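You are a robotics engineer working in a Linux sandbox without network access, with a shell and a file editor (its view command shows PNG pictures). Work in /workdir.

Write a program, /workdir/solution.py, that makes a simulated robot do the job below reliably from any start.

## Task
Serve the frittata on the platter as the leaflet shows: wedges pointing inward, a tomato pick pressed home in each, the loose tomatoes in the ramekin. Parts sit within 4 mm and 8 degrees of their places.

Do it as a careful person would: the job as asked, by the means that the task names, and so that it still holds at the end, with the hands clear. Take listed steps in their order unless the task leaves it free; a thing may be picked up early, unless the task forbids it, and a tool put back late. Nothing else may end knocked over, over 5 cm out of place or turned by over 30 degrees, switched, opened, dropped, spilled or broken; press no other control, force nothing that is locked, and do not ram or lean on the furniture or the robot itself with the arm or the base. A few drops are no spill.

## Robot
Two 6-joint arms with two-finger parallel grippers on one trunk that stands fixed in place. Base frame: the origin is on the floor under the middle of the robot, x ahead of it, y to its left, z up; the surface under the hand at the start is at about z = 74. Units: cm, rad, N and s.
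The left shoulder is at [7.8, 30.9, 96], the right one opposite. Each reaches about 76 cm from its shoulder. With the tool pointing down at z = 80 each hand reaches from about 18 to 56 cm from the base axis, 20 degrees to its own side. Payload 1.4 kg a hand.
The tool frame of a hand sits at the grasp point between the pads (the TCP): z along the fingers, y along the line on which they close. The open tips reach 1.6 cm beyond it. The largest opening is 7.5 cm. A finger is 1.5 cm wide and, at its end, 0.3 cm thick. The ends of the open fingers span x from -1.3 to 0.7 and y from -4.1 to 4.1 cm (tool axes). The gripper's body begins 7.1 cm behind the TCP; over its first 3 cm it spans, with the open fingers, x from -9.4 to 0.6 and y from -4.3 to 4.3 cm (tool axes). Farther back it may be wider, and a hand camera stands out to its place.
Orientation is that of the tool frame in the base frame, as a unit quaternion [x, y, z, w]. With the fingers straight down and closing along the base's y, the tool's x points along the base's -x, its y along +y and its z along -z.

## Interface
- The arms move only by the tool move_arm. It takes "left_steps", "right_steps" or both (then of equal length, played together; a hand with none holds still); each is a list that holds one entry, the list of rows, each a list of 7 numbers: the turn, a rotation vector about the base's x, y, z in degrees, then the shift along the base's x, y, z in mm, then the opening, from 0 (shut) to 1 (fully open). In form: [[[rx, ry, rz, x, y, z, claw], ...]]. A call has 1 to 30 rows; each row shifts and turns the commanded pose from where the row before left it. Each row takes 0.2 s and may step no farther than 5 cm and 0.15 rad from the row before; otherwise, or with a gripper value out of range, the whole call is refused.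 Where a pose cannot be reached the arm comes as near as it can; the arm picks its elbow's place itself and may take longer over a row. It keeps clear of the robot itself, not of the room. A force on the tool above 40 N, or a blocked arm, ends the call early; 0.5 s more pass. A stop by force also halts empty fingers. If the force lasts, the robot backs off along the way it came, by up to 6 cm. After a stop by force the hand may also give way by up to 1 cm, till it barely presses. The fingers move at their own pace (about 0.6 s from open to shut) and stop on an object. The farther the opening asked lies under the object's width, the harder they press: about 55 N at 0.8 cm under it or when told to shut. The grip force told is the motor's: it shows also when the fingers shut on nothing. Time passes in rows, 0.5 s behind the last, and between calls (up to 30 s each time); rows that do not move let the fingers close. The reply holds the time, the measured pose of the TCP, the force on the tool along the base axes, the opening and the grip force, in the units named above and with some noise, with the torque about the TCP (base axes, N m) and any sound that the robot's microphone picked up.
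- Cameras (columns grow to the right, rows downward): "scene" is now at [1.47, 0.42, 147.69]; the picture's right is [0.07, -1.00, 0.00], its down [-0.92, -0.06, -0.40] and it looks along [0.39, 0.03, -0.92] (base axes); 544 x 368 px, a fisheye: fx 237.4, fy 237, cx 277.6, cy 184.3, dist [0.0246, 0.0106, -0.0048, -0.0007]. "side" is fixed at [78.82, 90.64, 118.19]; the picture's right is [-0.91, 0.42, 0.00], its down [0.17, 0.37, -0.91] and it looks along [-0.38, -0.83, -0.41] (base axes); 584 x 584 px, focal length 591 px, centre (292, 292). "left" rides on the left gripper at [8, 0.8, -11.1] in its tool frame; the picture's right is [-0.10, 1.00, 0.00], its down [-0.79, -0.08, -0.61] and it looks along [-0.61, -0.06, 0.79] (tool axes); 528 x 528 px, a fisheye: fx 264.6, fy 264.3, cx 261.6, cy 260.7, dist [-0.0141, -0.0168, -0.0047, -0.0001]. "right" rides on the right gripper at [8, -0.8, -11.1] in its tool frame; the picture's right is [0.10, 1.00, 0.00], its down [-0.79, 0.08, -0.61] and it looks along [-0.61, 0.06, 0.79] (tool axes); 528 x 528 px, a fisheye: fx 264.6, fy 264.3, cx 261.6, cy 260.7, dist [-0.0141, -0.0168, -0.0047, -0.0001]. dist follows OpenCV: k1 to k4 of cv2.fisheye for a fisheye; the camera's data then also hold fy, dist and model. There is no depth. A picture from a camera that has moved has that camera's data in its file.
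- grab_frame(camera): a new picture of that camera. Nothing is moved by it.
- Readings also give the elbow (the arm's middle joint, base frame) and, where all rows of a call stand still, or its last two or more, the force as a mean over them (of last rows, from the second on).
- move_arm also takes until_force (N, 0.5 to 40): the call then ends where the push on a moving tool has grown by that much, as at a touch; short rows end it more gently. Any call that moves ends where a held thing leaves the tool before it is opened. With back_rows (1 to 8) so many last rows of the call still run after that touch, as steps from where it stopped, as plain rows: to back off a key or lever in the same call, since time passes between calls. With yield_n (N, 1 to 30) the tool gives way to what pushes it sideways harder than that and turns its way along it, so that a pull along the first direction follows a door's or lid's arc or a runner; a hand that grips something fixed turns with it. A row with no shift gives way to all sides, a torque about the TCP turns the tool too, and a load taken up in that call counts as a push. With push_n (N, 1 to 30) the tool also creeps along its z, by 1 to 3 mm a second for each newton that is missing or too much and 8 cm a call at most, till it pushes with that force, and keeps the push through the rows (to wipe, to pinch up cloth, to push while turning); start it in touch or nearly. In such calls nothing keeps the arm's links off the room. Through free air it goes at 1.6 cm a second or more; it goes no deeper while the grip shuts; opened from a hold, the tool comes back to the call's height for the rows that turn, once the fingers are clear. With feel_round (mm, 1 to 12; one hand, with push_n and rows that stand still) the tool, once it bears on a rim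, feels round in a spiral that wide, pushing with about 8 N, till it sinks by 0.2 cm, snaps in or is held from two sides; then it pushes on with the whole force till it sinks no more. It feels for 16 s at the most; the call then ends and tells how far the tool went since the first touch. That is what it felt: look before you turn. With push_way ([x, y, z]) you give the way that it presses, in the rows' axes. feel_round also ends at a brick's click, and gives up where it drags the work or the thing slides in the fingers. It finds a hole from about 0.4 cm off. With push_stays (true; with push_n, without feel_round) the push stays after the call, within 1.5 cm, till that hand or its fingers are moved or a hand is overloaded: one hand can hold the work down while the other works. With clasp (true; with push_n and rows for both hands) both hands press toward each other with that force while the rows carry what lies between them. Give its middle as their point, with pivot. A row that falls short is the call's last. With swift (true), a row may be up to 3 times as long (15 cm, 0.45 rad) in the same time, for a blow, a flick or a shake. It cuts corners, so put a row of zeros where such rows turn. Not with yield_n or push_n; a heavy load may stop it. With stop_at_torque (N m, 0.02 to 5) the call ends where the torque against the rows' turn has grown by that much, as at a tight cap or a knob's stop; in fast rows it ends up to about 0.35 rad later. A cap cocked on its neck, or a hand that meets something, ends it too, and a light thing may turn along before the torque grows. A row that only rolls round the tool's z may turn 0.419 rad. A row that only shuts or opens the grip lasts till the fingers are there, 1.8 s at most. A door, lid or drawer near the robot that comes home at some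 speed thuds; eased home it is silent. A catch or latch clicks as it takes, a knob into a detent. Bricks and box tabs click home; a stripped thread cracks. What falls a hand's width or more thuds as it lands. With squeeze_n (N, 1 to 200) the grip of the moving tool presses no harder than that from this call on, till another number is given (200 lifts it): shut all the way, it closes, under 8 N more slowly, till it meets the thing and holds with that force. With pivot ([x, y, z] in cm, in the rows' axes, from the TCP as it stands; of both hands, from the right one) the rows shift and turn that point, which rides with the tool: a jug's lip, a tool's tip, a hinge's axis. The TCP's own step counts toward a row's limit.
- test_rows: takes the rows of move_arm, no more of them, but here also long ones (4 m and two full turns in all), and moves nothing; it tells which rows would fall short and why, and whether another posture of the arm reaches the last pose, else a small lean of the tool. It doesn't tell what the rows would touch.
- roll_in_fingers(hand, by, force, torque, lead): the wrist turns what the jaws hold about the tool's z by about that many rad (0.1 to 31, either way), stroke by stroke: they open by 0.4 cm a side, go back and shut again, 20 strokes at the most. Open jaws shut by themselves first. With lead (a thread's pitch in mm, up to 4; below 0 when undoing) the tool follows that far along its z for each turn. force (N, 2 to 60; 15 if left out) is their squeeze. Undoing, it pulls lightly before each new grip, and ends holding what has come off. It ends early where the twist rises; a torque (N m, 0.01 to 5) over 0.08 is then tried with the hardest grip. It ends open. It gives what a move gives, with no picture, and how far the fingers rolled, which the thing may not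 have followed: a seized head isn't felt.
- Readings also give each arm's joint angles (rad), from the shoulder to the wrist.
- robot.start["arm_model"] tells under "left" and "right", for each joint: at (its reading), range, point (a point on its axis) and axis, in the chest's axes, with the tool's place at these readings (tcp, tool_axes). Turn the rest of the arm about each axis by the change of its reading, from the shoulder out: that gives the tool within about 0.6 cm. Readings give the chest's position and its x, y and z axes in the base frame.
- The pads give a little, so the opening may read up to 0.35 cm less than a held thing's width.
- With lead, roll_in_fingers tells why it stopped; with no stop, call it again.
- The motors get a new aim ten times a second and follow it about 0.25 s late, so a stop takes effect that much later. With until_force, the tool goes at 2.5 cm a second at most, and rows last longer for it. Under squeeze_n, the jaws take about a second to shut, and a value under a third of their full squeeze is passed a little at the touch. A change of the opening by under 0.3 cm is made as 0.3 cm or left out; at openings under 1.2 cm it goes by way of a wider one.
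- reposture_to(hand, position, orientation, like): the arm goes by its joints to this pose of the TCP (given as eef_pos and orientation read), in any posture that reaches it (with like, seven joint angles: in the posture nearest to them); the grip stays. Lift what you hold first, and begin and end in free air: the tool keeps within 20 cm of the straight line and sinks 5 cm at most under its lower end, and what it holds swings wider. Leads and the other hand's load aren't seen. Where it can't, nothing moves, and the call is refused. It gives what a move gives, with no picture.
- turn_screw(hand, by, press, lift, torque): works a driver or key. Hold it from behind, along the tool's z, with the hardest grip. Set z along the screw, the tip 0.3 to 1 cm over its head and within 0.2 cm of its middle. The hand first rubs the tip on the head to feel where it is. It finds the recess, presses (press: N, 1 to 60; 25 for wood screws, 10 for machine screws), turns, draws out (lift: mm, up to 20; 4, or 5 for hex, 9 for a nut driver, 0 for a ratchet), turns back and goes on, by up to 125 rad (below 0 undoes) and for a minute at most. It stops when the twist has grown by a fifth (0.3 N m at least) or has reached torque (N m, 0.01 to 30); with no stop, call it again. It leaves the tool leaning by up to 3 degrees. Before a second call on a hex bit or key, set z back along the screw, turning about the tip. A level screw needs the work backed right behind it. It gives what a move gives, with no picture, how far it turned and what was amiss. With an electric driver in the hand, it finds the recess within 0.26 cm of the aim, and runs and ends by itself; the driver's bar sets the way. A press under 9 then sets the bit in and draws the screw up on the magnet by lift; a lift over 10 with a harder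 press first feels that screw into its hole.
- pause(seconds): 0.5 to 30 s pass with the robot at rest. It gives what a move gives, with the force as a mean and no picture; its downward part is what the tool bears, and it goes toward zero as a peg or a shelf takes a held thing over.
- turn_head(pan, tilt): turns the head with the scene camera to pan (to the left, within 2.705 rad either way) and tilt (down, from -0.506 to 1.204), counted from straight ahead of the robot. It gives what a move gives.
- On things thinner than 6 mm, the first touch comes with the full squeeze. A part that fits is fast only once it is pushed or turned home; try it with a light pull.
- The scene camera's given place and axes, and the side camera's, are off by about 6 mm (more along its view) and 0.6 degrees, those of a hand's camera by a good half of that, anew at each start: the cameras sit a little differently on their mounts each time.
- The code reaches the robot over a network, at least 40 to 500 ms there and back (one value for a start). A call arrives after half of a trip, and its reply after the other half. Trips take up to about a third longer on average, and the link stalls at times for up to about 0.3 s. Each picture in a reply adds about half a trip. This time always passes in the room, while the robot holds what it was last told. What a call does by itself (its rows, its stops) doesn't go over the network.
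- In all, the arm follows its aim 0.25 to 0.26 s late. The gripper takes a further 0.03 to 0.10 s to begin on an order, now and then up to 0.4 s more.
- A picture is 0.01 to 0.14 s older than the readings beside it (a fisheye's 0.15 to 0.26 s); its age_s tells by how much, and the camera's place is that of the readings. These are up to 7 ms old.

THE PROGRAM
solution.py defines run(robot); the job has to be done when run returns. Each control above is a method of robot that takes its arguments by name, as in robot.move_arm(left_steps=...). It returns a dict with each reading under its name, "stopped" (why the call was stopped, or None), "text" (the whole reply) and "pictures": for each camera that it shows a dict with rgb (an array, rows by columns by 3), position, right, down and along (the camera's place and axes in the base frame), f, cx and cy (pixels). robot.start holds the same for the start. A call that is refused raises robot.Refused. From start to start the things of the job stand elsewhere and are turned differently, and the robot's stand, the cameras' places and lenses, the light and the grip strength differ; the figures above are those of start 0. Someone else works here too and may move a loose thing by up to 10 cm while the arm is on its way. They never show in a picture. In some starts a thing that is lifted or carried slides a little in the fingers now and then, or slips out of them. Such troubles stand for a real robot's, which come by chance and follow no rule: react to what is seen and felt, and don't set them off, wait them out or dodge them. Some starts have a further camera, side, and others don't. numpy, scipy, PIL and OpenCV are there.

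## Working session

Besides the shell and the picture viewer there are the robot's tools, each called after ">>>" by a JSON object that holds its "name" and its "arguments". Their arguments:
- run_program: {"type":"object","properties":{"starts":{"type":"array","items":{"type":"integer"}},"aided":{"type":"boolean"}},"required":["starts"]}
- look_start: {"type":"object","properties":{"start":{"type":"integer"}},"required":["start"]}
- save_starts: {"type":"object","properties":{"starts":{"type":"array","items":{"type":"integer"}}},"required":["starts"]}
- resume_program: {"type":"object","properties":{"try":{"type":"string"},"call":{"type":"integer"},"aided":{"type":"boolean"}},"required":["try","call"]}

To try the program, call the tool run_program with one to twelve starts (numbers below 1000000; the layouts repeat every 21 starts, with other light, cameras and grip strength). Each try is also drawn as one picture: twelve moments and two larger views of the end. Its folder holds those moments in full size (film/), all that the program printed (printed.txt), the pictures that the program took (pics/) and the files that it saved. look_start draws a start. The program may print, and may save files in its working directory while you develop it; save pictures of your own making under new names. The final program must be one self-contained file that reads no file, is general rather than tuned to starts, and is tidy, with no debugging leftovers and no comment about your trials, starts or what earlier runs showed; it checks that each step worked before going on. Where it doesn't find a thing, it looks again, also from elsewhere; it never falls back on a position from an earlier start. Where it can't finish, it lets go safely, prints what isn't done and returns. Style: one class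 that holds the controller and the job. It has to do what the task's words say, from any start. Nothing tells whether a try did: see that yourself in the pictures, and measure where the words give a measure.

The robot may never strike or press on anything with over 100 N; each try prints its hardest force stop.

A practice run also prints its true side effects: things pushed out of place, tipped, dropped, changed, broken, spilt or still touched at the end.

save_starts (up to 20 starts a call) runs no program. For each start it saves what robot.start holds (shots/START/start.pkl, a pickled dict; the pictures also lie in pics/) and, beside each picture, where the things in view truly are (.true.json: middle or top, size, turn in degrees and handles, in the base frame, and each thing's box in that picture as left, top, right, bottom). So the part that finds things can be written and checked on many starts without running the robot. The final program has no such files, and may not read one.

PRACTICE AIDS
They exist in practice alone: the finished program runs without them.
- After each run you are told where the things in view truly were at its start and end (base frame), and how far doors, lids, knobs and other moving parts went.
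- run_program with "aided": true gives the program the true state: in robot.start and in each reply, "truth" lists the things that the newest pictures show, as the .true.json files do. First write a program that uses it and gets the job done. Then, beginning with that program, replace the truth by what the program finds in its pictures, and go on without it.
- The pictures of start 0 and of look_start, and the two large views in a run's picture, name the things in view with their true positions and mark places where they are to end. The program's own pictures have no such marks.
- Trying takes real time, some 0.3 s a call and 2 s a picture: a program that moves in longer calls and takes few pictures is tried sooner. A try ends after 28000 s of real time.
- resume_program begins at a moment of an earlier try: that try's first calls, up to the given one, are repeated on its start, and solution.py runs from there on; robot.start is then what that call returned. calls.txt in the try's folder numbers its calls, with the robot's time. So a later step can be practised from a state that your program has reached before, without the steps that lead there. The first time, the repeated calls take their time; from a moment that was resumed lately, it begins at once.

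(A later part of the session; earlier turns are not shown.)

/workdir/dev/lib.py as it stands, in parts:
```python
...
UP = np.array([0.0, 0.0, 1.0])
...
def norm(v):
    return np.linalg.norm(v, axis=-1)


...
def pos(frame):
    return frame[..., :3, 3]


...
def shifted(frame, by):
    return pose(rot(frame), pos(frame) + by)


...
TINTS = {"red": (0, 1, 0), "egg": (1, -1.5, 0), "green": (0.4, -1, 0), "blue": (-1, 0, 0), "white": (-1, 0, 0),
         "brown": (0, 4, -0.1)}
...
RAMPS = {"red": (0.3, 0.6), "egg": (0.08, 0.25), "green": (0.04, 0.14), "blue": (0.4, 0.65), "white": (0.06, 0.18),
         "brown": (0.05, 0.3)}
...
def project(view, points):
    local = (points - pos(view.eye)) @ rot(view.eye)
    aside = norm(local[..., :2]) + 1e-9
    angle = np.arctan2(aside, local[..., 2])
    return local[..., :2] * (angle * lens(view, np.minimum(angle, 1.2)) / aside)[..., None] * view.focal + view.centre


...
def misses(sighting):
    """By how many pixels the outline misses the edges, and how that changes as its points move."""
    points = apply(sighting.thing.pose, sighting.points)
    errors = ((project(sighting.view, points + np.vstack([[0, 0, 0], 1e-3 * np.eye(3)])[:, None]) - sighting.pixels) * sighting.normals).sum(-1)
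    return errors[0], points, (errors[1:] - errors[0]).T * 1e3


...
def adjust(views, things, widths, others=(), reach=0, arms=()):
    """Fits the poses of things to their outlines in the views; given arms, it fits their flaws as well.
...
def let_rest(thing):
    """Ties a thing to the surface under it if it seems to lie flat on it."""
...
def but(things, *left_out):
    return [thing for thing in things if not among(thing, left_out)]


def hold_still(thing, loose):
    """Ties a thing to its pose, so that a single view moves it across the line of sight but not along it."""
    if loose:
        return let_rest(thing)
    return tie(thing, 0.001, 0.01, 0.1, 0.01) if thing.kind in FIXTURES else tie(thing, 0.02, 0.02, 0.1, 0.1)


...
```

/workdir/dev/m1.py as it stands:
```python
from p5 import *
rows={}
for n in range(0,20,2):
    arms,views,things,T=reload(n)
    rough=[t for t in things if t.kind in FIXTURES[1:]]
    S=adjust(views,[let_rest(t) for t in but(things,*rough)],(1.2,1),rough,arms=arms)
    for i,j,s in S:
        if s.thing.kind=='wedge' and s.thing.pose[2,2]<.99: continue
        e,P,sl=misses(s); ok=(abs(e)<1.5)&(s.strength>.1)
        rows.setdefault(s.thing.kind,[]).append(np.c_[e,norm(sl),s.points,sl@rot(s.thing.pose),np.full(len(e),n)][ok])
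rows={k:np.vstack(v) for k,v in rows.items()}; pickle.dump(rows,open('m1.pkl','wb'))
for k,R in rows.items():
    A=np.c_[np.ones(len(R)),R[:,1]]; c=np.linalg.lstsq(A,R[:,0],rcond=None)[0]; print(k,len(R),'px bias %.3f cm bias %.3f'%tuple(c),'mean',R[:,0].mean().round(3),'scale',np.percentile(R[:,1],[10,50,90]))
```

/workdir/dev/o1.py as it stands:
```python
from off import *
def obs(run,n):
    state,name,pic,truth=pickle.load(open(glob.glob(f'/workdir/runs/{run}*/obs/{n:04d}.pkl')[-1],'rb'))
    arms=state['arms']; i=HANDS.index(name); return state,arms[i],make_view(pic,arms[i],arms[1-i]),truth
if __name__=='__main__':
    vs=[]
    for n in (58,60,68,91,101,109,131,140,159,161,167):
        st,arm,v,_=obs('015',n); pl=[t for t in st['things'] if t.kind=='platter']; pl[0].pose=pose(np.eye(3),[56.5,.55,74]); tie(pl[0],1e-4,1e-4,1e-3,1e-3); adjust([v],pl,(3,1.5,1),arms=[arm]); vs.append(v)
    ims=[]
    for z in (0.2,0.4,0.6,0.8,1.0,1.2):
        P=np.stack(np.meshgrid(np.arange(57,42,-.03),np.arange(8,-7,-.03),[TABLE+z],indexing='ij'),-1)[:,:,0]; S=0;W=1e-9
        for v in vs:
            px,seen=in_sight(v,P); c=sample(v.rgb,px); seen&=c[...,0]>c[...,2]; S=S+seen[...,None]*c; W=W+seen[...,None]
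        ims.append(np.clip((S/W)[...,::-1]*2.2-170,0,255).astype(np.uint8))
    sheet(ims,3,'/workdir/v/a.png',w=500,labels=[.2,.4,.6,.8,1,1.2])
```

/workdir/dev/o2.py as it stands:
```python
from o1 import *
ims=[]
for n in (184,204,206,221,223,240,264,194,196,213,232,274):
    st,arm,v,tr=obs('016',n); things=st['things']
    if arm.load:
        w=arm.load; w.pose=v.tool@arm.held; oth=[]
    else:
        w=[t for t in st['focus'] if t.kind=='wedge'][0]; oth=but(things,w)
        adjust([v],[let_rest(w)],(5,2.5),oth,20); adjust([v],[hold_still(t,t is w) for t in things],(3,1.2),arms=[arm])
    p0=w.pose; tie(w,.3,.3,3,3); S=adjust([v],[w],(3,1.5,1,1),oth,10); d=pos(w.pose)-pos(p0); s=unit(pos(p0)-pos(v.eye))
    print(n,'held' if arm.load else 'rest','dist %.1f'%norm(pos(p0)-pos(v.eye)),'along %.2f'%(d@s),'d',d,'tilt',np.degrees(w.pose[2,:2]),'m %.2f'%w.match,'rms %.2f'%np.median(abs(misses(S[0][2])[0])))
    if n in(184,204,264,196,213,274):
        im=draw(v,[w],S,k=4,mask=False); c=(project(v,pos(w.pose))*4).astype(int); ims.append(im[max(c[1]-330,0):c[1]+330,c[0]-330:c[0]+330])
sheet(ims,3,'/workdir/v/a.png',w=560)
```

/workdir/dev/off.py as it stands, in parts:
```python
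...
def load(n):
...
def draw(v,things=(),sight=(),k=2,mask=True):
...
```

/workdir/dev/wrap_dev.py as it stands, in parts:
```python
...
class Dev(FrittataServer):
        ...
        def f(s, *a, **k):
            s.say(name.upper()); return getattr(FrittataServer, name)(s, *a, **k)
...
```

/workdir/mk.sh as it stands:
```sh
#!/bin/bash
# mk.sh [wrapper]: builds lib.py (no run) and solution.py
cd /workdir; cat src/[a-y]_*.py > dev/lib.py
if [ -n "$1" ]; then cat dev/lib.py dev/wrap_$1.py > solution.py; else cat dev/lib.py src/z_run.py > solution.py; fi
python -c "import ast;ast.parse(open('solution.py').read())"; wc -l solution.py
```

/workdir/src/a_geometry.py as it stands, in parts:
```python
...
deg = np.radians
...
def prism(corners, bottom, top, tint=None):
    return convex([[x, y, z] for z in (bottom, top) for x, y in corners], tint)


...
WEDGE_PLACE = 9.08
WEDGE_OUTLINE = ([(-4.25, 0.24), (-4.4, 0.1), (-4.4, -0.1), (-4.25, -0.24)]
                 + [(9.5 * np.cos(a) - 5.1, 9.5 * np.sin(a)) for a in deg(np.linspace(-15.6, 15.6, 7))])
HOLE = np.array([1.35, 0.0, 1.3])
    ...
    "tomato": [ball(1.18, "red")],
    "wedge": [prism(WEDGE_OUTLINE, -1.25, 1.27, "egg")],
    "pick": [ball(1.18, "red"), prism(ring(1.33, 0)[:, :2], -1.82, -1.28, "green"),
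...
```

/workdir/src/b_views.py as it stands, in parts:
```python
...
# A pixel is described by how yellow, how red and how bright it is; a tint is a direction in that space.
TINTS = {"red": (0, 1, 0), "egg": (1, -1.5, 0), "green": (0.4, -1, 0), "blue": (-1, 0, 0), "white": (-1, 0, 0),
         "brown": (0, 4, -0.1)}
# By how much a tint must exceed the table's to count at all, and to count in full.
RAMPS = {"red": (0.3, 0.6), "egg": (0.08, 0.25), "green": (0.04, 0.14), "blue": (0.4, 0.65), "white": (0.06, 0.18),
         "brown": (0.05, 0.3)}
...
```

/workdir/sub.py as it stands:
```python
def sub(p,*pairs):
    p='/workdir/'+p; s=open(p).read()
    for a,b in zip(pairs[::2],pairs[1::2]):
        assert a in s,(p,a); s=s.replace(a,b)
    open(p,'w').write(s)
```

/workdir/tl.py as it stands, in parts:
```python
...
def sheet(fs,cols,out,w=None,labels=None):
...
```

```bash
cd /workdir && sed 's/slack \[[^]]*\]//; s/  */ /g' runs/016_start0/dbg.txt | cut -c1-400 | sed -n '/wedge/,$p' | head -90; cd dev; python o2.py
```

```text
[48 0s] STEP 0 {'ramekin': 0, 'tomato': 0, 'wedge': 0, 'pick': 0} real 0
[48 0s] TAKE right ramekin [ 66.41 -21.42 73.95] gap 2.6 cost 0.0 ybt [ 60. -15. 23.] at [-3.79 -0.38 2.19]
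[50 125s] obs r | ramekin [ 66.26 -21.69 73.99] -32.5 d[-0.11 -0.08 3.23 -0.15 -0.27 0.04] m0.59/81 true [66.4, -20.9, 75.7] -93.0/0
[51 128s] settle r 1 [-0.06 0.06 -0.02]
[54 133s] settle r 3 [-0.2 -0.11 -0.26]
[56 138s] fingers 0.0 [(0.36, 22.0)]
[57 140s] SET_DOWN
[57 140s] release [56.57 0.55 74.79] 0.1 gap 2.2 cost 0.0
[60 150s] obs r | platter [56.44 0.55 73.99] 0.3 d[ 0.01 0.01 0.28 -0.13 0. -0. ] m1.00/66 true [56.5, 1.0, 74.8] -90.0/0 | HELD [ 1.43 -3.2 3.94] d[-0.04 0.47 -0.97 0.19 -0.1 0.07] m0.77/65 b23 true [56.3, 0.8, 80.1] -64.0/1
[60 150s] release [56.45 0.55 74.79] 0.3 gap 2.2 cost 0.0
[62 153s] obs r | platter [56.43 0.55 73.99] 0.4 d[ 0.01 -0. 0.1 -0.01 -0. -0. ] m0.94/69 true [56.5, 1.0, 74.8] -90.0/0 | HELD [ 1.46 -3.18 3.93] d[ 1.04 -0.53 0.2 0.04 0.02 -0. ] m0.78/67 b23 true [56.1, 0.9, 77.2] -65.0/2
[66 160s] settle r 4 [ 0.05 -0.02 -0. ]
[68 163s] fingers 2.2 [(2.16, 0.1)]
[70 165s] obs r | platter [56.43 0.63 73.99] 0.1 d[ 0.01 -0. -0.37 -0. 0.08 -0. ] m0.99/76 true [56.5, 1.0, 74.8] -90.0/0 | ramekin [56.61 0.53 74.81] -5.5 d[-0.07 -0.54 -5.68 0.26 -0.02 -0.22] m0.83/71 true [56.6, 1.0, 76.5] -63.0/0
[70 165s] STEP 1 {'ramekin': 0, 'tomato': 0, 'wedge': 0, 'pick': 0} real 35
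[70 165s] TAKE right tomato [32.54 2.32 75.24] gap 3.9 cost 0.0 ybt [80. 0. 15.] at [ 0. -0. 0.]
[72 170s] obs r | tomato [32.49 2.52 75.19] -53.3 d[ 0.23 0. 0.01 -0.05 0.2 -0.05] m1.00/36 true [32.6, 2.7, 75.2] 36.0/0
[74 174s] settle r 2 [-0.12 -0.04 -0.04]
[77 179s] settle r 3 [-0.02 0.06 0.03]
[79 182s] fingers 0.0 [(2.3, 2.2)]
[80 185s] SET_DOWN
[80 185s] release [58.36 0.53 77.29] -140.6 gap 3.5 cost 0.8
[82 192s] obs r | ramekin [56.5 0.53 74.84] -5.5 d[ 0.05 0.09 -0.02 -0.11 0. 0.04] m0.77/77 true [56.6, 1.0, 76.5] -63.0/0 | HELD [ 0.03 -0.12 1.07] d[-0.01 0. -0.01 -0.02 -0.12 0.07] m1.00/22 b9 true [58.8, 1.2, 82.3] -57.0/30
[82 192s] release [58.25 0.53 76.92] -112.6 gap 3.0 cost 0.7
[84 198s] obs r | ramekin [56.46 0.56 74.86] -5.5 d[ 0.04 0.19 0.05 -0.04 0.03 0.01] m0.80/69 true [56.6, 1.0, 76.5] -63.0/0 | HELD [ 0. -0.14 1.12] d[-0. 0. -0. -0.03 -0.01 0.05] m1.00/22 b9 true [58.4, 1.0, 81.6] -35.0/24
[84 198s] release [58.21 0.56 76.94] -112.6 gap 3.5 cost 0.6
[86 202s] obs r | ramekin [56.41 0.52 74.77] -5.5 d[-0. 1.04 -0.05 -0.05 -0.04 -0.09] m0.71/48 true [56.6, 1.0, 76.5] -63.0/0 | HELD [-0.06 -0.13 1.18] d[ 0. 0. 0. -0.06 0.01 0.06] m1.00/22 b9 true [58.3, 1.0, 78.6] -35.0/24
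[89 207s] settle r 3 [-0. 0.03 -0.03]
[91 211s] fingers 3.5 [(3.5, 0.0)]
[93 214s] obs r | ramekin [56.42 0.5 74.86] -5.5 d[-0.02 -0.28 0.05 0.01 -0.02 0.1 ] m0.82/68 true [56.6, 1.0, 76.5] -63.0/0 | tomato [58.16 0.66 76.39] -115.5 d[-1.61 3.7 -1.13 -0.08 0.06 -0.66] m0.97/36 true [58.1, 1.1, 76.4] -35.0/24
[93 214s] STEP 2 {'ramekin': 1, 'tomato': 0, 'wedge': 0, 'pick': 0} real 79
[93 214s] TAKE right tomato [ 44.05 -24.33 75.88] gap 3.9 cost 0.3 ybt [-50. 0. 0.] at [-0. 0. -0.]
[95 221s] obs r | tomato [ 43.91 -24.28 75.99] 30.1 d[ 4.46 1.6 -10.22 -0.14 0.06 0.11] m1.00/36 true [44.0, -23.8, 75.8] 71.0/31
[97 225s] settle r 2 [-0.01 -0.1 -0.13]
[98 227s] settle r 1 [-0.03 -0.03 -0.07]
[100 230s] fingers 0.0 [(2.21, 5.5)]
[101 232s] SET_DOWN
[101 232s] release [56.42 2.25 77.34] 154.5 gap 3.4 cost 1.7
[104 245s] obs r | ramekin [56.52 0.47 74.82] -5.5 d[-0.28 0.1 -0.02 0.09 -0.03 -0.04] m0.60/63 true [56.6, 1.0, 76.5] -63.0/0 | HELD [ 0.01 -0.12 1.08] d[-0.01 0.01 -0.01 -0.04 -0.12 0.08] m0.90/20 b14 true [56.5, 2.9, 81.9] -166.0/71
[104 245s] release [56.52 2.22 77.3 ] 154.4 gap 3.4 cost 2.1
[106 249s] obs r | ramekin [56.52 0.47 74.82] -5.5 d[0. 0. 0. 0. 0. 0.] m0.40/45 true [56.6, 1.0, 76.5] -63.0/0 | HELD [-0.02 -0.17 1.13] d[-0. 0. -0. -0.03 -0.05 0.05] m0.91/22 b14 true [56.8, 2.6, 78.9] -167.0/72
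[106 249s] PRINT trying again: the ramekin is not where it was
[106 249s] STEP 3 {'ramekin': 0, 'tomato': 1, 'wedge': 0, 'pick': 0} real 113
[106 249s] RECOVER
[107 252s] LAY_ASIDE
[107 252s] SET_DOWN
[107 252s] release [29. 6. 75.17] 134.3 gap 2.9 cost 3.1
[109 258s] obs r | HELD [-0.05 -0.15 1.16] d[ 0. 0. 0. -0.02 0.02 0.03] m1.00/21 b14 true [28.9, 6.2, 79.4] 171.0/45
[109 258s] release [29. 6. 75.17] 164.3 gap 2.9 cost 2.9
[111 263s] obs r | HELD [-0.07 -0.13 1.18] d[ 0. 0. 0. -0.02 0.03 0.02] m1.00/21 b14 true [29.0, 6.1, 79.5] -159.0/45
[111 263s] release [29. 6. 75.17] 134.3 gap 2.9 cost 2.8
[113 267s] obs r | HELD [-0.09 -0.13 1.21] d[ 0. 0. 0. -0.02 -0. 0.03] m1.00/21 b14 true [29.0, 6.2, 79.4] 171.0/45
[118 277s] settle r 4 [ 0.05 -0.02 0. ]
[120 280s] fingers 2.9 [(2.88, 0.1)]
[122 282s] obs r | tomato [28.91 6.17 75.19] 134.6 d[ 0.15 -0.01 -0. -0.02 0.09 -0.02] m1.00/36 true [29.0, 6.2, 75.2] 171.0/45
[122 282s] SEEK
[122 282s] PARK
[133 317s] SURVEY
[133 317s] PARK
[135 325s] PARK
[182 443s] TAKE left wedge [60.58 29.7 76.44] gap 6.3 cost 0.4 ybt [-0. -0. 22.] at [1.4 0. 0.3]
[184 467s] obs l | wedge [60.59 29.73 76.5 ] 179.6 d[ 0.02 -0.07 -0.17 0.01 0.03 0.06] m0.94/99 true [60.4, 30.0, 76.5] 180.0/0
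[186 472s] settle l 2 [-0.08 -0.06 -0.01]
[189 477s] settle l 3 [-0. -0.09 0.18]
[191 482s] fingers 0.0 [(3.98, 6.7)]
[192 484s] SET_DOWN
[192 484s] release [48.7 5.1 76.12] 150.1 gap 5.8 cost 0.0
[194 488s] obs l | platter [56.55 0.58 73.97] 0.1 d[-0.03 0.01 0.01 -0.01 0.01 0. ] m0.98/101 true [56.5, 1.0, 74.8] -90.0/0 | HELD [-1.38 -0.14 1.98] d[ 0.22 -0.3 0.78 -0.25 -0.14 0.17] m0.96/89 b22 true [48.1, 5.5, 80.3] 149.0/1
[194 488s] release [48.69 5.11 76.12] 150.1 gap 5.8 cost 0.0
[196 491s] obs l | platter [56.53 0.55 73.97] 0.1 d[-0.01 0.02 0.02 -0.01 -0.03 0. ] m0.94/97 true [56.5, 1.0, 74.8] -90.0/0 | HELD [-1.44 -0.14 2.01] d[ 0.16 -0.61 -0.22 -0.06 -0. 0.03] m0.98/87 b22 true [48.4, 6.1, 77.7] 151.0/1
[200 498s] settle l 4 [ 0.1 -0.09 0.17]
[202 501s] fingers 5.8 [(5.77, 0.1)]
[204 503s] obs l | platter [56.56 0.56 73.97] 0.1 d[-0.02 0. -0.02 0.02 0.01 0. ] m0.94/103 true [56.5, 1.0, 74.8] -90.0/0 | wedge [48.39 5.19 76.08] 150.7 d[-0.11 -0.73 0.55 -0.35 0.19 -0. ] m0.96/99 true [48.3, 5.6, 76.1] 151.0/0
[204 503s] STEP 4 {'ramekin': 0, 'tomato': 1, 'wedge': 0, 'pick': 0} real 299
[204 503s] TAKE left wedge [48.39 5.19 76.08] gap 6.3 cost 1.9 ybt [-29. -0. 15.] at [ 1.4 -0. 0.3]
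[206 507s] obs l | wedge [48.34 5.2 76.09] 150.9 d[ 0. 0. 0.18 -0.05 0.02 0.02] m0.95/99 true [48.3, 5.6, 76.1] 151.0/0
[207 510s] settle l 1 [-0.08 0.01 0.04]
[208 512s] settle l 1 [-0.08 0.04 0.03]
[210 515s] fingers 0.0 [(3.89, 5.6)]
[211 518s] SET_DOWN
[211 518s] release [48.7 5.08 76.13] 150.1 gap 5.7 cost 0.0
[213 520s] obs l | platter [56.52 0.6 73.98] 0.1 d[-0.02 0.01 0.02 -0.03 0.04 0. ] m1.00/86 true [56.5, 1.0, 74.8] -90.0/0 | HELD [-1.3 -0.09 1.84] d[ 0.53 -0.66 -0.15 -0.07 -0.09 0.19] m0.97/89 b14 true [48.3, 5.7, 77.4] 150.0/1
[217 527s] settle l 4 [-0.01 -0.14 -0.03]
[219 530s] fingers 5.7 [(5.68, 0.1)]
[221 533s] obs l | platter [56.55 0.59 73.98] 0.1 d[-0.02 0. -0.06 0.02 -0.01 0. ] m0.97/95 true [56.5, 1.0, 74.8] -90.0/0 | wedge [48.38 5.34 76.1 ] 150.1 d[-0.04 -0.51 -0.22 -0.29 0.14 -0.04] m0.90/99 true [48.4, 5.7, 76.1] 150.0/0
[221 533s] STEP 5 {'ramekin': 0, 'tomato': 1, 'wedge': 0, 'pick': 0} real 321
[221 533s] TAKE left wedge [48.38 5.34 76.1 ] gap 6.3 cost 3.4 ybt [-30. -0. 15.] at [1.4 0. 0.3]
[223 536s] obs l | wedge [48.37 5.33 76.1 ] 150.2 d[-0. 0. 0.14 -0.01 -0.01 -0. ] m0.89/99 true [48.4, 5.7, 76.1] 150.0/0
[224 538s] settle l 1 [-0.06 0.07 0.04]
[227 544s] settle l 3 [ 0.13 -0.38 -0.04]
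184 rest dist 19.0 along 0.05 d [ 0.01 -0.   -0.07] tilt [ 1.51 -0.11] m 0.96 rms 0.13
204 rest dist 19.0 along 0.17 d [ 0.07 -0.07 -0.15] tilt [0.55 1.  ] m 0.96 rms 0.15
206 rest dist 19.1 along 0.08 d [ 0.02 -0.04 -0.07] tilt [0.62 1.48] m 0.96 rms 0.11
221 rest dist 18.9 along 0.02 d [-0.04 -0.07 -0.02] tilt [0.72 5.12] m 0.89 rms 0.16
223 rest dist 18.8 along 0.02 d [-0.02 -0.03 -0.02] tilt [0.64 2.34] m 0.90 rms 0.15
240 rest dist 19.6 along 0.33 d [ 0.14 -0.11 -0.28] tilt [ 0.5  -0.14] m 0.95 rms 0.16
264 rest dist 19.2 along 0.14 d [-0.01 -0.09 -0.11] tilt [0.43 1.23] m 0.95 rms 0.10
194 held dist 16.0 along 0.39 d [ 0.26 -0.32 -0.11] tilt [-0.04  0.78] m 0.97 rms 0.29
196 held dist 16.3 along 0.06 d [ 0.06 -0.03 -0.01] tilt [-0.14  0.38] m 0.97 rms 0.19
213 held dist 15.9 along 0.25 d [ 0.08 -0.16 -0.2 ] tilt [-0.46  1.79] m 0.96 rms 0.25
232 held dist 15.9 along 0.94 d [ 0.82 -0.68 -0.22] tilt [-1.44  0.68] m 0.98 rms 0.22
274 held dist 15.9 along 0.64 d [ 0.02 -0.16 -0.87] tilt [0.09 1.19] m 0.97 rms 0.17
```

```bash
cd /workdir/dev && grep -h -A12 '"frittata wedge"' ../shots/0/pics/000_side.true.json | head -30; python - <<'E'
import pickle,numpy as np
np.set_printoptions(precision=3,suppress=True)
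R=pickle.load(open('m1.pkl','rb'))['wedge']; R=R[R[:,1]>7]
e=R[:,0]/R[:,1]; P=R[:,2:5]; N=R[:,5:8]/R[:,1:2]
lev=np.where(P[:,2]>1.26,'top',np.where(P[:,2]<-1.24,'bot','vert'))
rad=np.hypot(P[:,0]+5.1,P[:,1]); reg=np.where(P[:,0]<-4.2,'tip',np.where(rad>9.4,np.where(abs(P[:,1])>2.3,'corner','back'),np.where(P[:,0]<-1.5,'side1',np.where(P[:,0]<1.5,'side2','side3'))))
for l in ('top','bot','vert'):
  for r in ('tip','side1','side2','side3','corner','back'):
    m=(lev==l)&(reg==r); out=[]
    for a,b in ((0,.3),(.3,.6),(.6,.8),(.8,1)):
        k=m&(abs(N[:,2])>=a)&(abs(N[:,2])<b); out.append('%6.3f(%4d)'%(np.median(e[k]),k.sum()) if k.sum()>15 else ' '*12)
    print(l.ljust(5),r.ljust(7),*out)
E
```

```text
{"time_s": 0.0, "things": [{"name": "serving platter", "centre": [56.5, 1.0, 74.8], "size": [29.4, 29.4, 1.6], "yaw": -90.0, "tilt": 0, "foot_top_z": [74.0, 75.6], "box": [99, 271, 276, 351]}, {"name": "salad ramekin", "centre": [66.4, -20.9, 75.7], "size": [8.6, 8.6, 3.4], "yaw": -93.0, "tilt": 0, "foot_top_z": [74.0, 77.4], "box": [84, 253, 130, 284]}, {"name": "salad tomato", "centre": [32.6, 2.7, 75.2], "size": [2.4, 2.4, 2.4], "yaw": 36.0, "tilt": 0, "foot_top_z": [74.0, 76.4], "box": [313, 278, 326, 291]}, {"name": "salad tomato", "centre": [58.1, -42.7, 75.2], "size": [2.4, 2.4, 2.4], "yaw": -22.0, "tilt": 0, "foot_top_z": [74.0, 76.4], "box": [124, 228, 135, 239]}, {"name": "salad tomato", "centre": [44.0, -23.8, 75.8], "size": [2.4, 2.4, 2.4], "yaw": 71.0, "tilt": 31, "foot_top_z": [73.9, 77.8], "box": [208, 241, 220, 252]}, {"name": "salad tomato", "centre": [34.3, -22.5, 75.2], "size": [2.4, 2.4, 2.4], "yaw": -154.0, "tilt": 0, "foot_top_z": [74.0, 76.4], "box": [253, 239, 265, 250]}, {"name": "frittata wedge", "centre": [59.6, 46.8, 75.3], "size": [8.8, 5.1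, 2.6], "yaw": -39.0, "tilt": 0, "foot_top_z": [74.0, 76.6], "box": [238, 450, 324, 500]}, {"name": "frittata wedge", "centre": [36.0, 16.8, 75.3], "size": [8.8, 5.1, 2.6], "yaw": 3.0, "tilt": 0, "foot_top_z": [74.0, 76.6], "box": [311, 306, 364, 338]}, {"name": "frittata wedge", "centre": [47.2, 22.0, 76.5], "size": [8.8, 5.1, 2.6], "yaw": 0.0, "tilt": 0, "foot_top_z": [75.2, 77.8], "box": [259, 327, 318, 362]}, {"name": "frittata wedge", "centre": [44.1, 40.5, 76.5], "size": [8.8, 5.1, 2.6], "yaw": 3.0, "tilt": 0, "foot_top_z": [75.2, 77.8], "box": [339, 384, 408, 431]}, {"name": "frittata wedge", "centre": [60.4, 30.0, 76.5], "size": [8.8, 5.1, 2.6], "yaw": 180.0, "tilt": 0, "foot_top_z": [75.2, 77.8], "box": [188, 366, 260, 408]}, {"name": "frittata wedge", "centre": [50.1, 31.3, 76.5], "size": [8.8, 5.1, 2.6], "yaw": 103.0, "tilt": 0, "foot_top_z": [75.2, 77.8], "box": [280, 355, 335, 405]}, {"name": "tomato pick", "centre": [36.0, -4.1, 75.2], "size": [2.7, 2.7, 7.6], "yaw": 122.0, "tilt": 105, "foot_top_z": [73.0, 77.5], "box": [271, 265, 303, 285]}, {"name": "tomato pick", "centre": [74.5, -30.0, 75.2], "size": [2.7, 2.7, 7.6], "yaw": -27.0, "tilt": 105, "foot_top_z": [73.0, 77.5], "box": [54, 254, 77, 268]}, {"name": "tomato pick", "centre": [31.9, -41.7, 75.2], "size": [2.7, 2.7, 7.6], "yaw": -117.0, "tilt": 105, "foot_top_z": [73.0, 77.5], "box": [232, 214, 244, 225]}, {"name": "tomato pick", "centre": [45.3, -43.2, 75.2], "size": [2.7, 2.7, 7.6], "yaw": 87.0, "tilt": 105, "foot_top_z": [73.0, 77.5], "box": [177, 217, 189, 234]}]}
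top   tip      0.026(  99)  0.053(  88)  0.056(  52)  0.036(  35)
top   side1    0.007( 777)  0.018( 672)  0.010( 456)  0.006( 348)
top   side2   -0.003( 863)  0.005( 716)  0.006( 587)  0.008( 471)
top   side3   -0.006( 684)  0.006( 587)  0.004( 479)  0.007( 388)
top   corner   0.032(  79)  0.035(  89)  0.031(  71)  0.031(  46)
top   back    -0.002( 648)  0.016( 532)  0.004( 487)  0.003( 293)
bot   tip      0.046(  64)  0.054(  48)  0.060(  39)  0.065(  22)
bot   side1    0.012( 495)  0.025( 447)  0.032( 280)  0.018( 181)
bot   side2   -0.005( 610)  0.011( 556)  0.030( 358)  0.017( 263)
bot   side3   -0.006( 545)  0.005( 492)  0.018( 279)  0.017( 212)
bot   corner   0.019(  60)  0.049(  53)  0.035(  41)  0.040(  25)
bot   back    -0.011( 421)  0.007( 450)  0.023( 287)  0.018( 236)
vert  tip      0.009( 883)                                       
vert  side1                                                      
vert  side2                                                      
vert  side3                                                      
vert  corner   0.021(1334)                                       
vert  back    -0.018( 126)                                       
```

```bash
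cd /workdir && python - <<'E'
from sub import sub
sub('src/a_geometry.py','''WEDGE_OUTLINE = ([(-4.25, 0.24), (-4.4, 0.1), (-4.4, -0.1), (-4.25, -0.24)]
                 + [(9.5 * np.cos(a) - 5.1, 9.5 * np.sin(a)) for a in deg(np.linspace(-15.6, 15.6, 7))])''',
'''WEDGE_OUTLINE = ([(x, side * y) for x, y in ((-4.35, 0.06), (-4.15, 0.25), (3.85, 2.5)) for side in (1, -1)]
                 + [(9.5 * np.cos(a) - 5.1, 9.5 * np.sin(a)) for a in deg(np.linspace(-14.4, 14.4, 7))])''',
'prism(WEDGE_OUTLINE, -1.25, 1.27, "egg")','prism(WEDGE_OUTLINE, -1.23, 1.26, "egg")')
E
./mk.sh dev; cd dev; python o2.py; python m1.py; cat > m2.py <<'E'
import pickle,numpy as np
np.set_printoptions(precision=3,suppress=True)
R=pickle.load(open('m1.pkl','rb'))['wedge']; R=R[R[:,1]>7]
e=R[:,0]/R[:,1]; P=R[:,2:5]; N=R[:,5:8]/R[:,1:2]
lev=np.where(P[:,2]>1.25,'top',np.where(P[:,2]<-1.22,'bot','vert'))
rad=np.hypot(P[:,0]+5.1,P[:,1]); reg=np.where(P[:,0]<-4.1,'tip',np.where(rad>9.2,np.where(abs(P[:,1])>2.3,'corner','back'),np.where(P[:,0]<-1.5,'side1',np.where(P[:,0]<1.5,'side2','side3'))))
for l in ('top','bot','vert'):
  for r in ('tip','side1','side2','side3','corner','back'):
    m=(lev==l)&(reg==r); out=[]
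    for a,b in ((0,.3),(.3,.6),(.6,.8),(.8,1)):
        k=m&(abs(N[:,2])>=a)&(abs(N[:,2])<b); out.append('%6.3f(%4d)'%(np.median(e[k]),k.sum()) if k.sum()>15 else ' '*12)
    print(l.ljust(5),r.ljust(7),*out)
E
python m2.py
```

```text
1977 solution.py
184 rest dist 18.9 along -0.02 d [-0.03 -0.   -0.  ] tilt [1.5  0.11] m 0.94 rms 0.18
204 rest dist 18.9 along 0.05 d [ 0.02 -0.01 -0.04] tilt [ 0.58 -0.17] m 0.97 rms 0.12
206 rest dist 19.1 along -0.01 d [-0.01 -0.    0.01] tilt [0.49 0.69] m 0.96 rms 0.13
221 rest dist 18.9 along -0.05 d [-0.03  0.01  0.04] tilt [0.5  0.75] m 0.93 rms 0.12
223 rest dist 18.8 along -0.07 d [-0.03  0.02  0.05] tilt [0.47 0.29] m 0.94 rms 0.13
240 rest dist 19.5 along 0.18 d [ 0.08 -0.05 -0.16] tilt [ 0.4  -0.89] m 0.97 rms 0.17
264 rest dist 19.1 along -0.01 d [-0.05 -0.    0.  ] tilt [0.05 3.19] m 0.93 rms 0.11
194 held dist 16.0 along 0.12 d [ 0.07 -0.2   0.03] tilt [1.07 0.83] m 0.97 rms 0.23
196 held dist 16.3 along -0.26 d [-0.16  0.1   0.18] tilt [ 1.16 -0.11] m 0.97 rms 0.20
213 held dist 15.9 along 0.06 d [-0.02 -0.08 -0.06] tilt [0.02 1.05] m 0.97 rms 0.19
232 held dist 15.9 along 0.74 d [ 0.69 -0.59 -0.08] tilt [-0.91  0.66] m 0.97 rms 0.19
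274 held dist 15.9 along 0.45 d [-0.08 -0.08 -0.73] tilt [0.46 0.8 ] m 0.97 rms 0.19
platter 17859 px bias 0.113 cm bias -0.016 mean 0.001 scale [ 4.28  6.84 10.47]
ramekin 9344 px bias 0.579 cm bias -0.086 mean 0.142 scale [2.99 4.58 8.52]
wedge 47754 px bias 0.097 cm bias -0.005 mean 0.061 scale [ 3.66  6.42 10.19]
pick 29373 px bias 0.088 cm bias -0.006 mean 0.045 scale [ 3.27  6.87 10.16]
tomato 12859 px bias 0.102 cm bias -0.016 mean -0.001 scale [3.08 6.75 9.95]
top   tip      0.004( 107)  0.024( 110)  0.033(  62)  0.014(  32)
top   side1   -0.001( 780)  0.010( 719)  0.007( 474)  0.003( 375)
top   side2   -0.007( 903)  0.002( 785)  0.005( 638)  0.006( 503)
top   side3   -0.007( 653)  0.004( 582)  0.006( 474)  0.005( 385)
top   corner  -0.007( 124)  0.011(  97)  0.016(  70)  0.020(  58)
top   back    -0.002( 704)  0.017( 576)  0.007( 532)  0.002( 323)
bot   tip      0.007(  81)  0.033(  77)  0.041(  58)  0.044(  30)
bot   side1    0.001( 603)  0.012( 532)  0.013( 389)  0.005( 238)
bot   side2   -0.010( 742)  0.004( 651)  0.011( 498)  0.005( 320)
bot   side3   -0.006( 594)  0.002( 532)  0.013( 343)  0.008( 216)
bot   corner  -0.002( 117)  0.020(  96)  0.017(  72)  0.028(  36)
bot   back    -0.008( 485)  0.006( 563)  0.023( 346)  0.016( 315)
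vert  tip     -0.013( 964)                                       
vert  side1                                                      
vert  side2                                                      
vert  side3                                                      
vert  corner  -0.028(1426)                                       
vert  back    -0.026( 117)                                       
```

```bash
cd /workdir/dev && cat > o3.py <<'E'
from o1 import *
ims=[]
for n in (70,82,86,93,104,106):
    st,arm,v,tr=obs('016',n); things=st['things']; oth=[]
    if arm.load: arm.load.pose=v.tool@arm.held; oth=[arm.load]
    w=[t for t in things if t.kind=='ramekin'][0]; pl=things[0]
    adjust([v],[let_rest(w)],(5,2.5),but(things,w)+oth,20)
    S=adjust([v],[hold_still(t,False) for t in things],(4,2,1.2),oth,arms=[arm])
    print(n,pos(w.pose),w.match,w.due)
    im=draw(v,[w],S,k=3,mask=True); c=(project(v,pos(w.pose)+1.7*UP)*3).astype(int); ims.append(im[max(c[1]-330,0):c[1]+330,c[0]-330:c[0]+330])
sheet(ims,3,'/workdir/v/a.png',w=600)
E
python o3.py
```

```text
70 [56.66  0.49 74.85] 0.8333333333333334 72
82 [56.49  0.53 74.87] 0.7866666666666666 75
86 [56.15  0.44 74.84] 0.375 64
93 [56.6   0.43 74.84] 0.8243243243243243 74
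104 [56.67  0.48 74.8 ] 0.703125 64
106 [56.19  0.42 74.79] 0.34545454545454546 55
```

View /workdir/v/a.png

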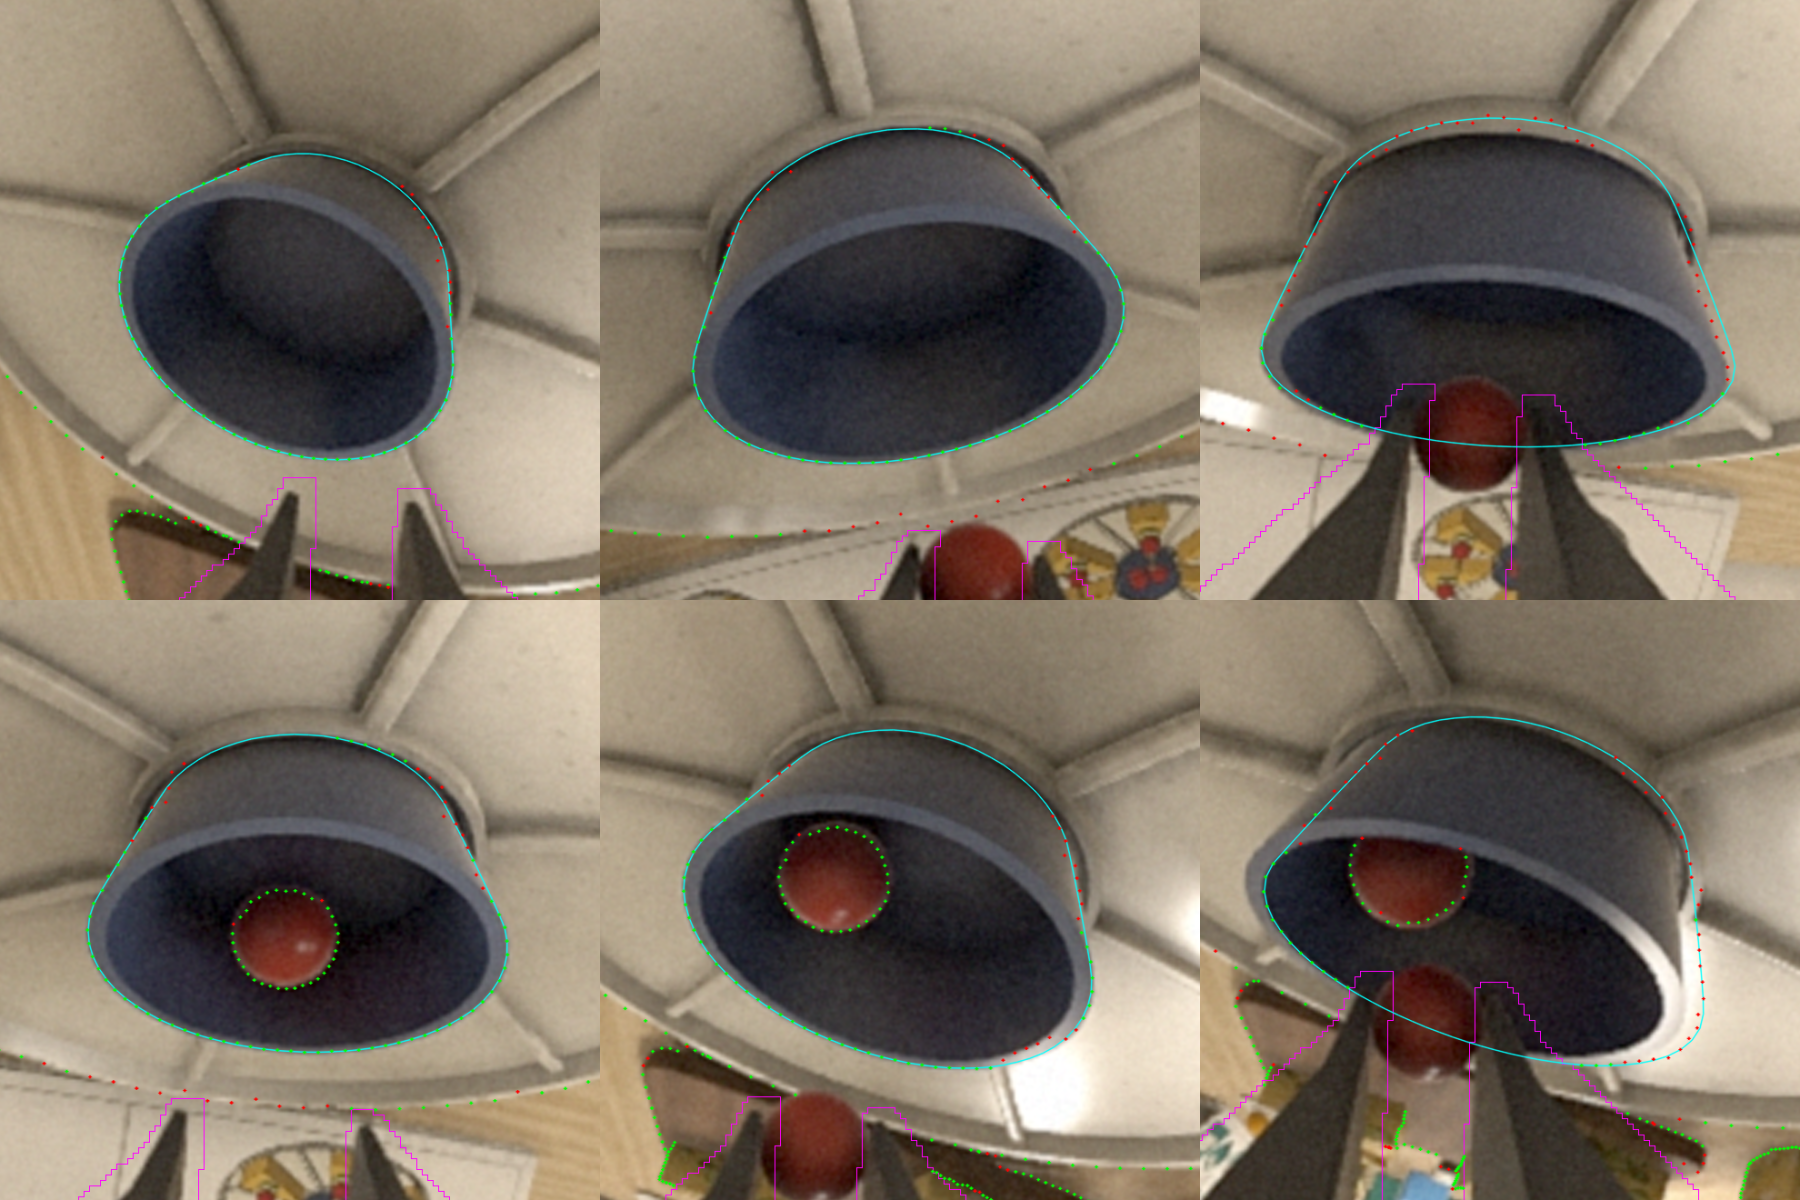

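```bash
cd /workdir/dev && cat > o4.py <<'E'
from o1 import *
import lib
data=[obs('016',n) for n in (50,70,82,86,93,104,106)]
for tint,ramp in (((-1,0,0),(.4,.65)),((-1,0,-.15),(.45,.75)),((-1,0,-.25),(.5,.85)),((-1,0,-.35),(.55,.95))):
  lib.TINTS['blue'],lib.RAMPS['blue']=tint,ramp; out=[]
  for d in data:
    st,arm,v,tr=copy.deepcopy(d); things=st['things']; oth=[]
    if arm.load: arm.load.pose=v.tool@arm.held; oth=[arm.load]
    w=[t for t in things if t.kind=='ramekin'][0]; pl=things[0]
    adjust([v],[let_rest(w)],(5,2.5),but(things,w)+oth,20)
    S=adjust([v],[hold_still(t,t is w) for t in things],(4,2,1.2),oth,arms=[arm]); s=[s for *_,s in S if s.thing is w][0]
    out.append('%s %.2f e%.2f'%((pos(w.pose)-pos(pl.pose))[:2],w.match,np.median(misses(s)[0])))
  print(tint,*out,sep=' | ')
E
python o4.py
```

```text
(-1, 0, 0) | [  9.81 -22.37] 0.59 e0.10 | [ 0.17 -0.11] 0.86 e-0.04 | [ 0.04 -0.03] 0.78 e-0.12 | [-0.18 -0.24] 0.60 e-0.27 | [ 0.02 -0.09] 0.82 e-0.20 | [ 0.17 -0.18] 0.68 e-0.03 | [-0.22 -0.23] 0.35 e-0.04
(-1, 0, -0.15) | [  9.81 -22.38] 0.74 e0.08 | [ 0.17 -0.11] 0.83 e-0.03 | [ 0.03 -0.03] 0.73 e-0.20 | [-0.16 -0.24] 0.60 e-0.12 | [ 0.02 -0.09] 0.75 e-0.24 | [ 0.18 -0.2 ] 0.69 e-0.01 | [ 0.24 -0.45] 0.44 e-0.13
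(-1, 0, -0.25) | [  9.79 -22.41] 0.85 e0.06 | [ 0.16 -0.11] 0.79 e-0.07 | [ 0.03 -0.03] 0.72 e-0.25 | [-0.13 -0.23] 0.65 e-0.06 | [ 0.   -0.11] 0.76 e-0.27 | [ 0.2  -0.19] 0.69 e-0.02 | [ 0.18 -0.33] 0.52 e0.34
(-1, 0, -0.35) | [  9.77 -22.41] 0.83 e0.02 | [ 0.15 -0.14] 0.79 e-0.09 | [ 0.03 -0.03] 0.72 e-0.25 | [-0.13 -0.22] 0.65 e-0.04 | [-0.01 -0.11] 0.76 e-0.26 | [ 0.2 -0.2] 0.69 e0.00 | [ 0.21 -0.34] 0.62 e0.51
```

```bash
cd /workdir && python - <<'E'
from sub import sub
sub('src/b_views.py','"blue": (-1, 0, 0), "white"','"blue": (-1, 0, -0.3), "white"','"blue": (0.4, 0.65)','"blue": (0.5, 0.9)')
E
./mk.sh dev; cd dev; cat > o3.py <<'E'
from o1 import *
ims=[]
for n in (70,82,86,93,104,106):
    st,arm,v,tr=obs('016',n); things=st['things']; oth=[]
    if arm.load: arm.load.pose=v.tool@arm.held; oth=[arm.load]
    w=[t for t in things if t.kind=='ramekin'][0]; pl=things[0]; w.pose=shifted(pl.pose,[.08,-.03,.8])
    S=adjust([v],[hold_still(t,False) for t in things],(4,2,1.2),oth,arms=[arm])
    s=[s for *_,s in S if s.thing is w][0]; e,P,sl=misses(s); e=e/norm(sl); z=s.points[:,2]
    print(n,pos(w.pose)-pos(pl.pose),round(w.match,2),w.due,[(a,np.median(e[(z>=a)&(z<b)]).round(2)) for a,b in ((0,.1),(.1,1),(1,1.8),(1.8,2.6),(2.6,3.3),(3.3,4)) if ((z>=a)&(z<b)).any()])
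    im=draw(v,[],S,k=4,mask=False); c=(project(v,pos(w.pose)+1.7*UP)*4).astype(int)
    for p in project(v,P): cv2.circle(im,tuple(np.int32((p*4-.5)*16)),16,(255,255,0),-1,cv2.LINE_AA,4)
    ims.append(im[max(c[1]-330,0):c[1]+300,c[0]-400:c[0]+400])
sheet(ims[1:3]+ims[4:],2,'/workdir/v/a.png',w=800)
E
python o3.py
```

```text
1977 solution.py
70 [ 0.06 -0.11  0.78] 0.7 67 [(0, np.float64(-0.16)), (0.1, np.float64(-0.02)), (1, np.float64(0.0)), (1.8, np.float64(0.11)), (2.6, np.float64(0.02)), (3.3, np.float64(-0.0))]
82 [-0.02 -0.03  0.88] 0.71 70 [(0, np.float64(-0.15)), (0.1, np.float64(-0.23)), (1, np.float64(-0.06)), (1.8, np.float64(0.08)), (2.6, np.float64(0.01)), (3.3, np.float64(-0.0))]
86 [ 0.06 -0.05  0.74] 0.69 48 [(0, np.float64(-0.08)), (0.1, np.float64(-0.07)), (1, np.float64(-0.03)), (1.8, np.float64(0.04)), (2.6, np.float64(0.01)), (3.3, np.float64(0.0))]
93 [-0.06 -0.07  0.86] 0.73 67 [(0, np.float64(-0.14)), (0.1, np.float64(-0.03)), (1, np.float64(-0.14)), (1.8, np.float64(0.11)), (2.6, np.float64(0.04)), (3.3, np.float64(-0.0))]
104 [-0.   -0.04  0.67] 0.67 63 [(0, np.float64(-0.19)), (0.1, np.float64(0.01)), (1, np.float64(-0.04)), (1.8, np.float64(0.07)), (2.6, np.float64(-0.02)), (3.3, np.float64(0.01))]
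106 [ 0.12 -0.08  0.64] 0.53 43 [(0.1, np.float64(0.1)), (1, np.float64(0.09)), (1.8, np.float64(0.01)), (2.6, np.float64(-0.01)), (3.3, np.float64(-0.0))]
```

View /workdir/v/a.png

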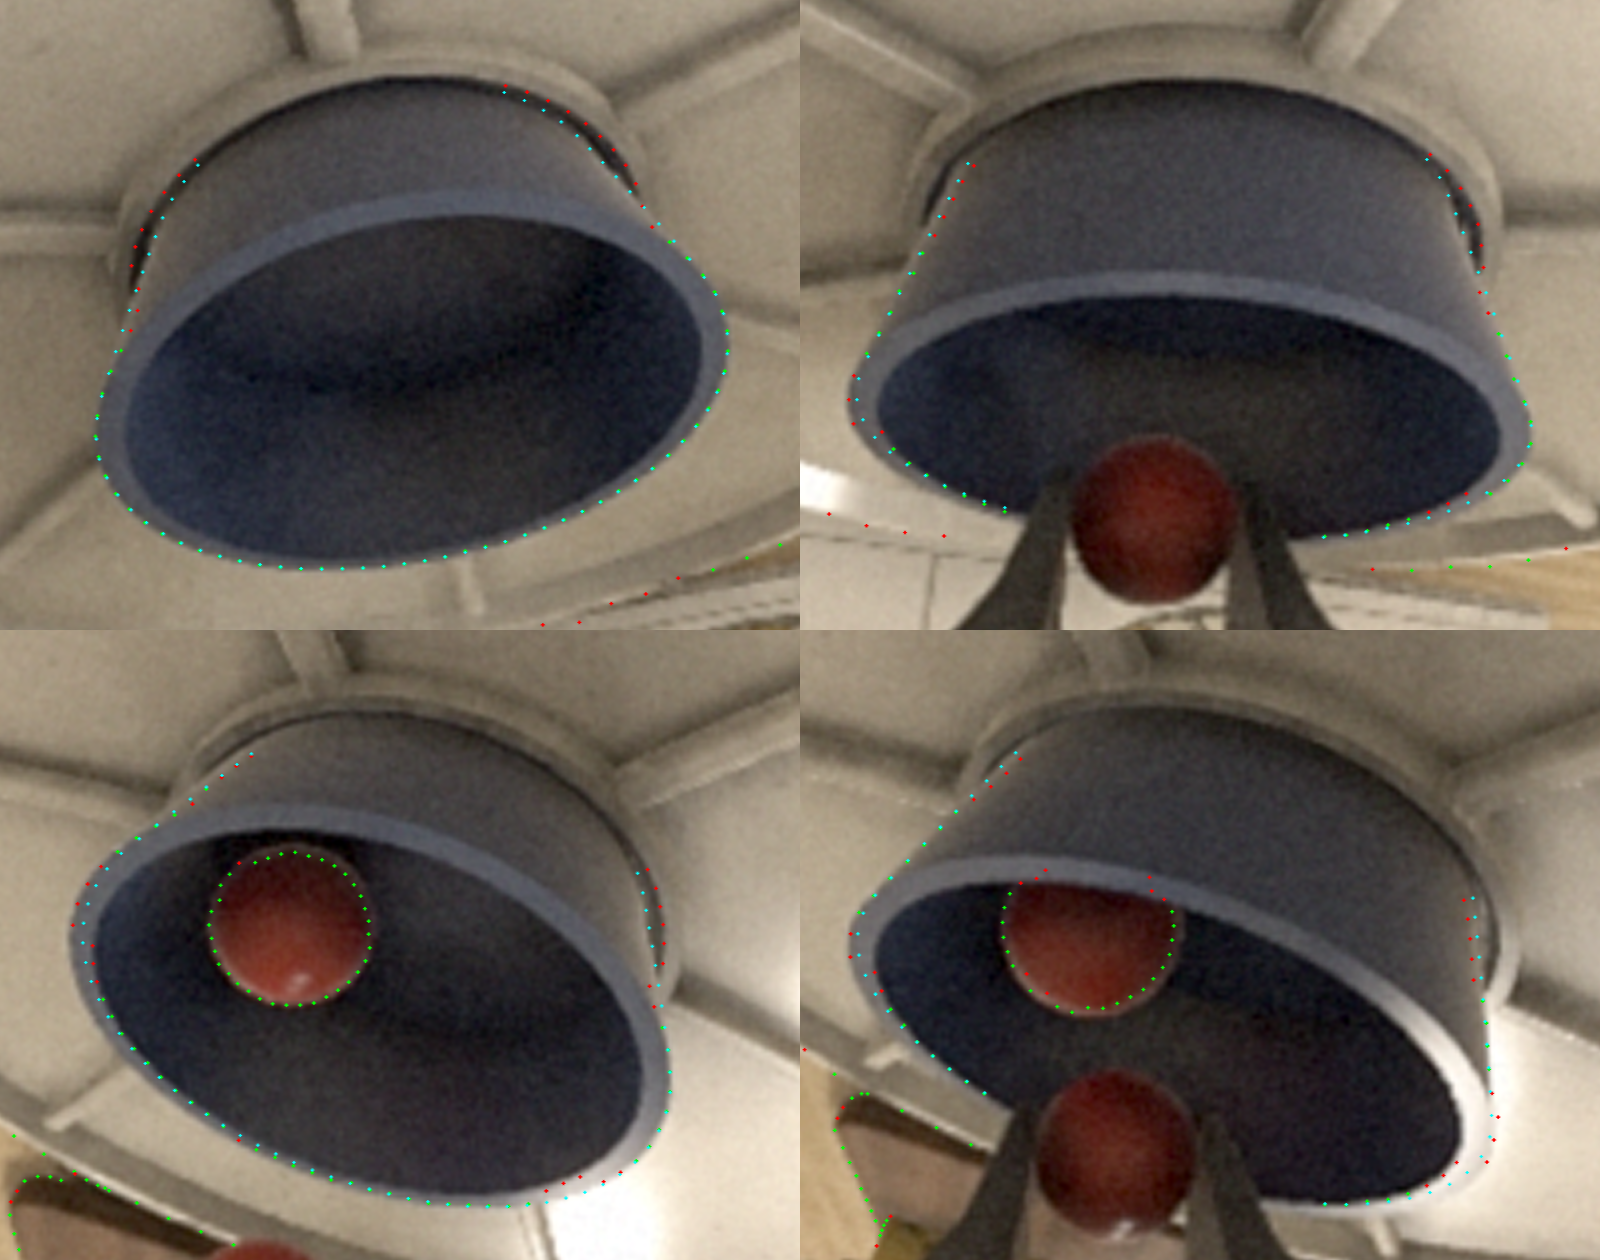

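```bash
cd /workdir && sed 's/slack \[[^]]*\]//; s/  */ /g' runs/017_start0/dbg.txt | cut -c1-300 | head -40; grep -n -i "turn_pl\|pinches\|fingers 0.0 \[(.*), (" runs/016_start0/dbg.txt | cut -c1-200
```

```text
99:[240 564s] TURN_PLATTER
106:[255 598s]   fingers 0.0 [(0.31, 27.1), (0.42, 27.9)]
107:[256 603s]   pinches [56.85  0.3  73.98] 55.1 [(0.25, [7.9, -1.2, -4.6]), (0.42, [-15.8, -1.8, 1.5])]
109:[257 606s]   pinches [56.1   0.65 73.98] 60.6 [(0.0, [-0.2, -0.8, -0.7]), (0.42, [-5.1, -1.3, -2.5])]
```

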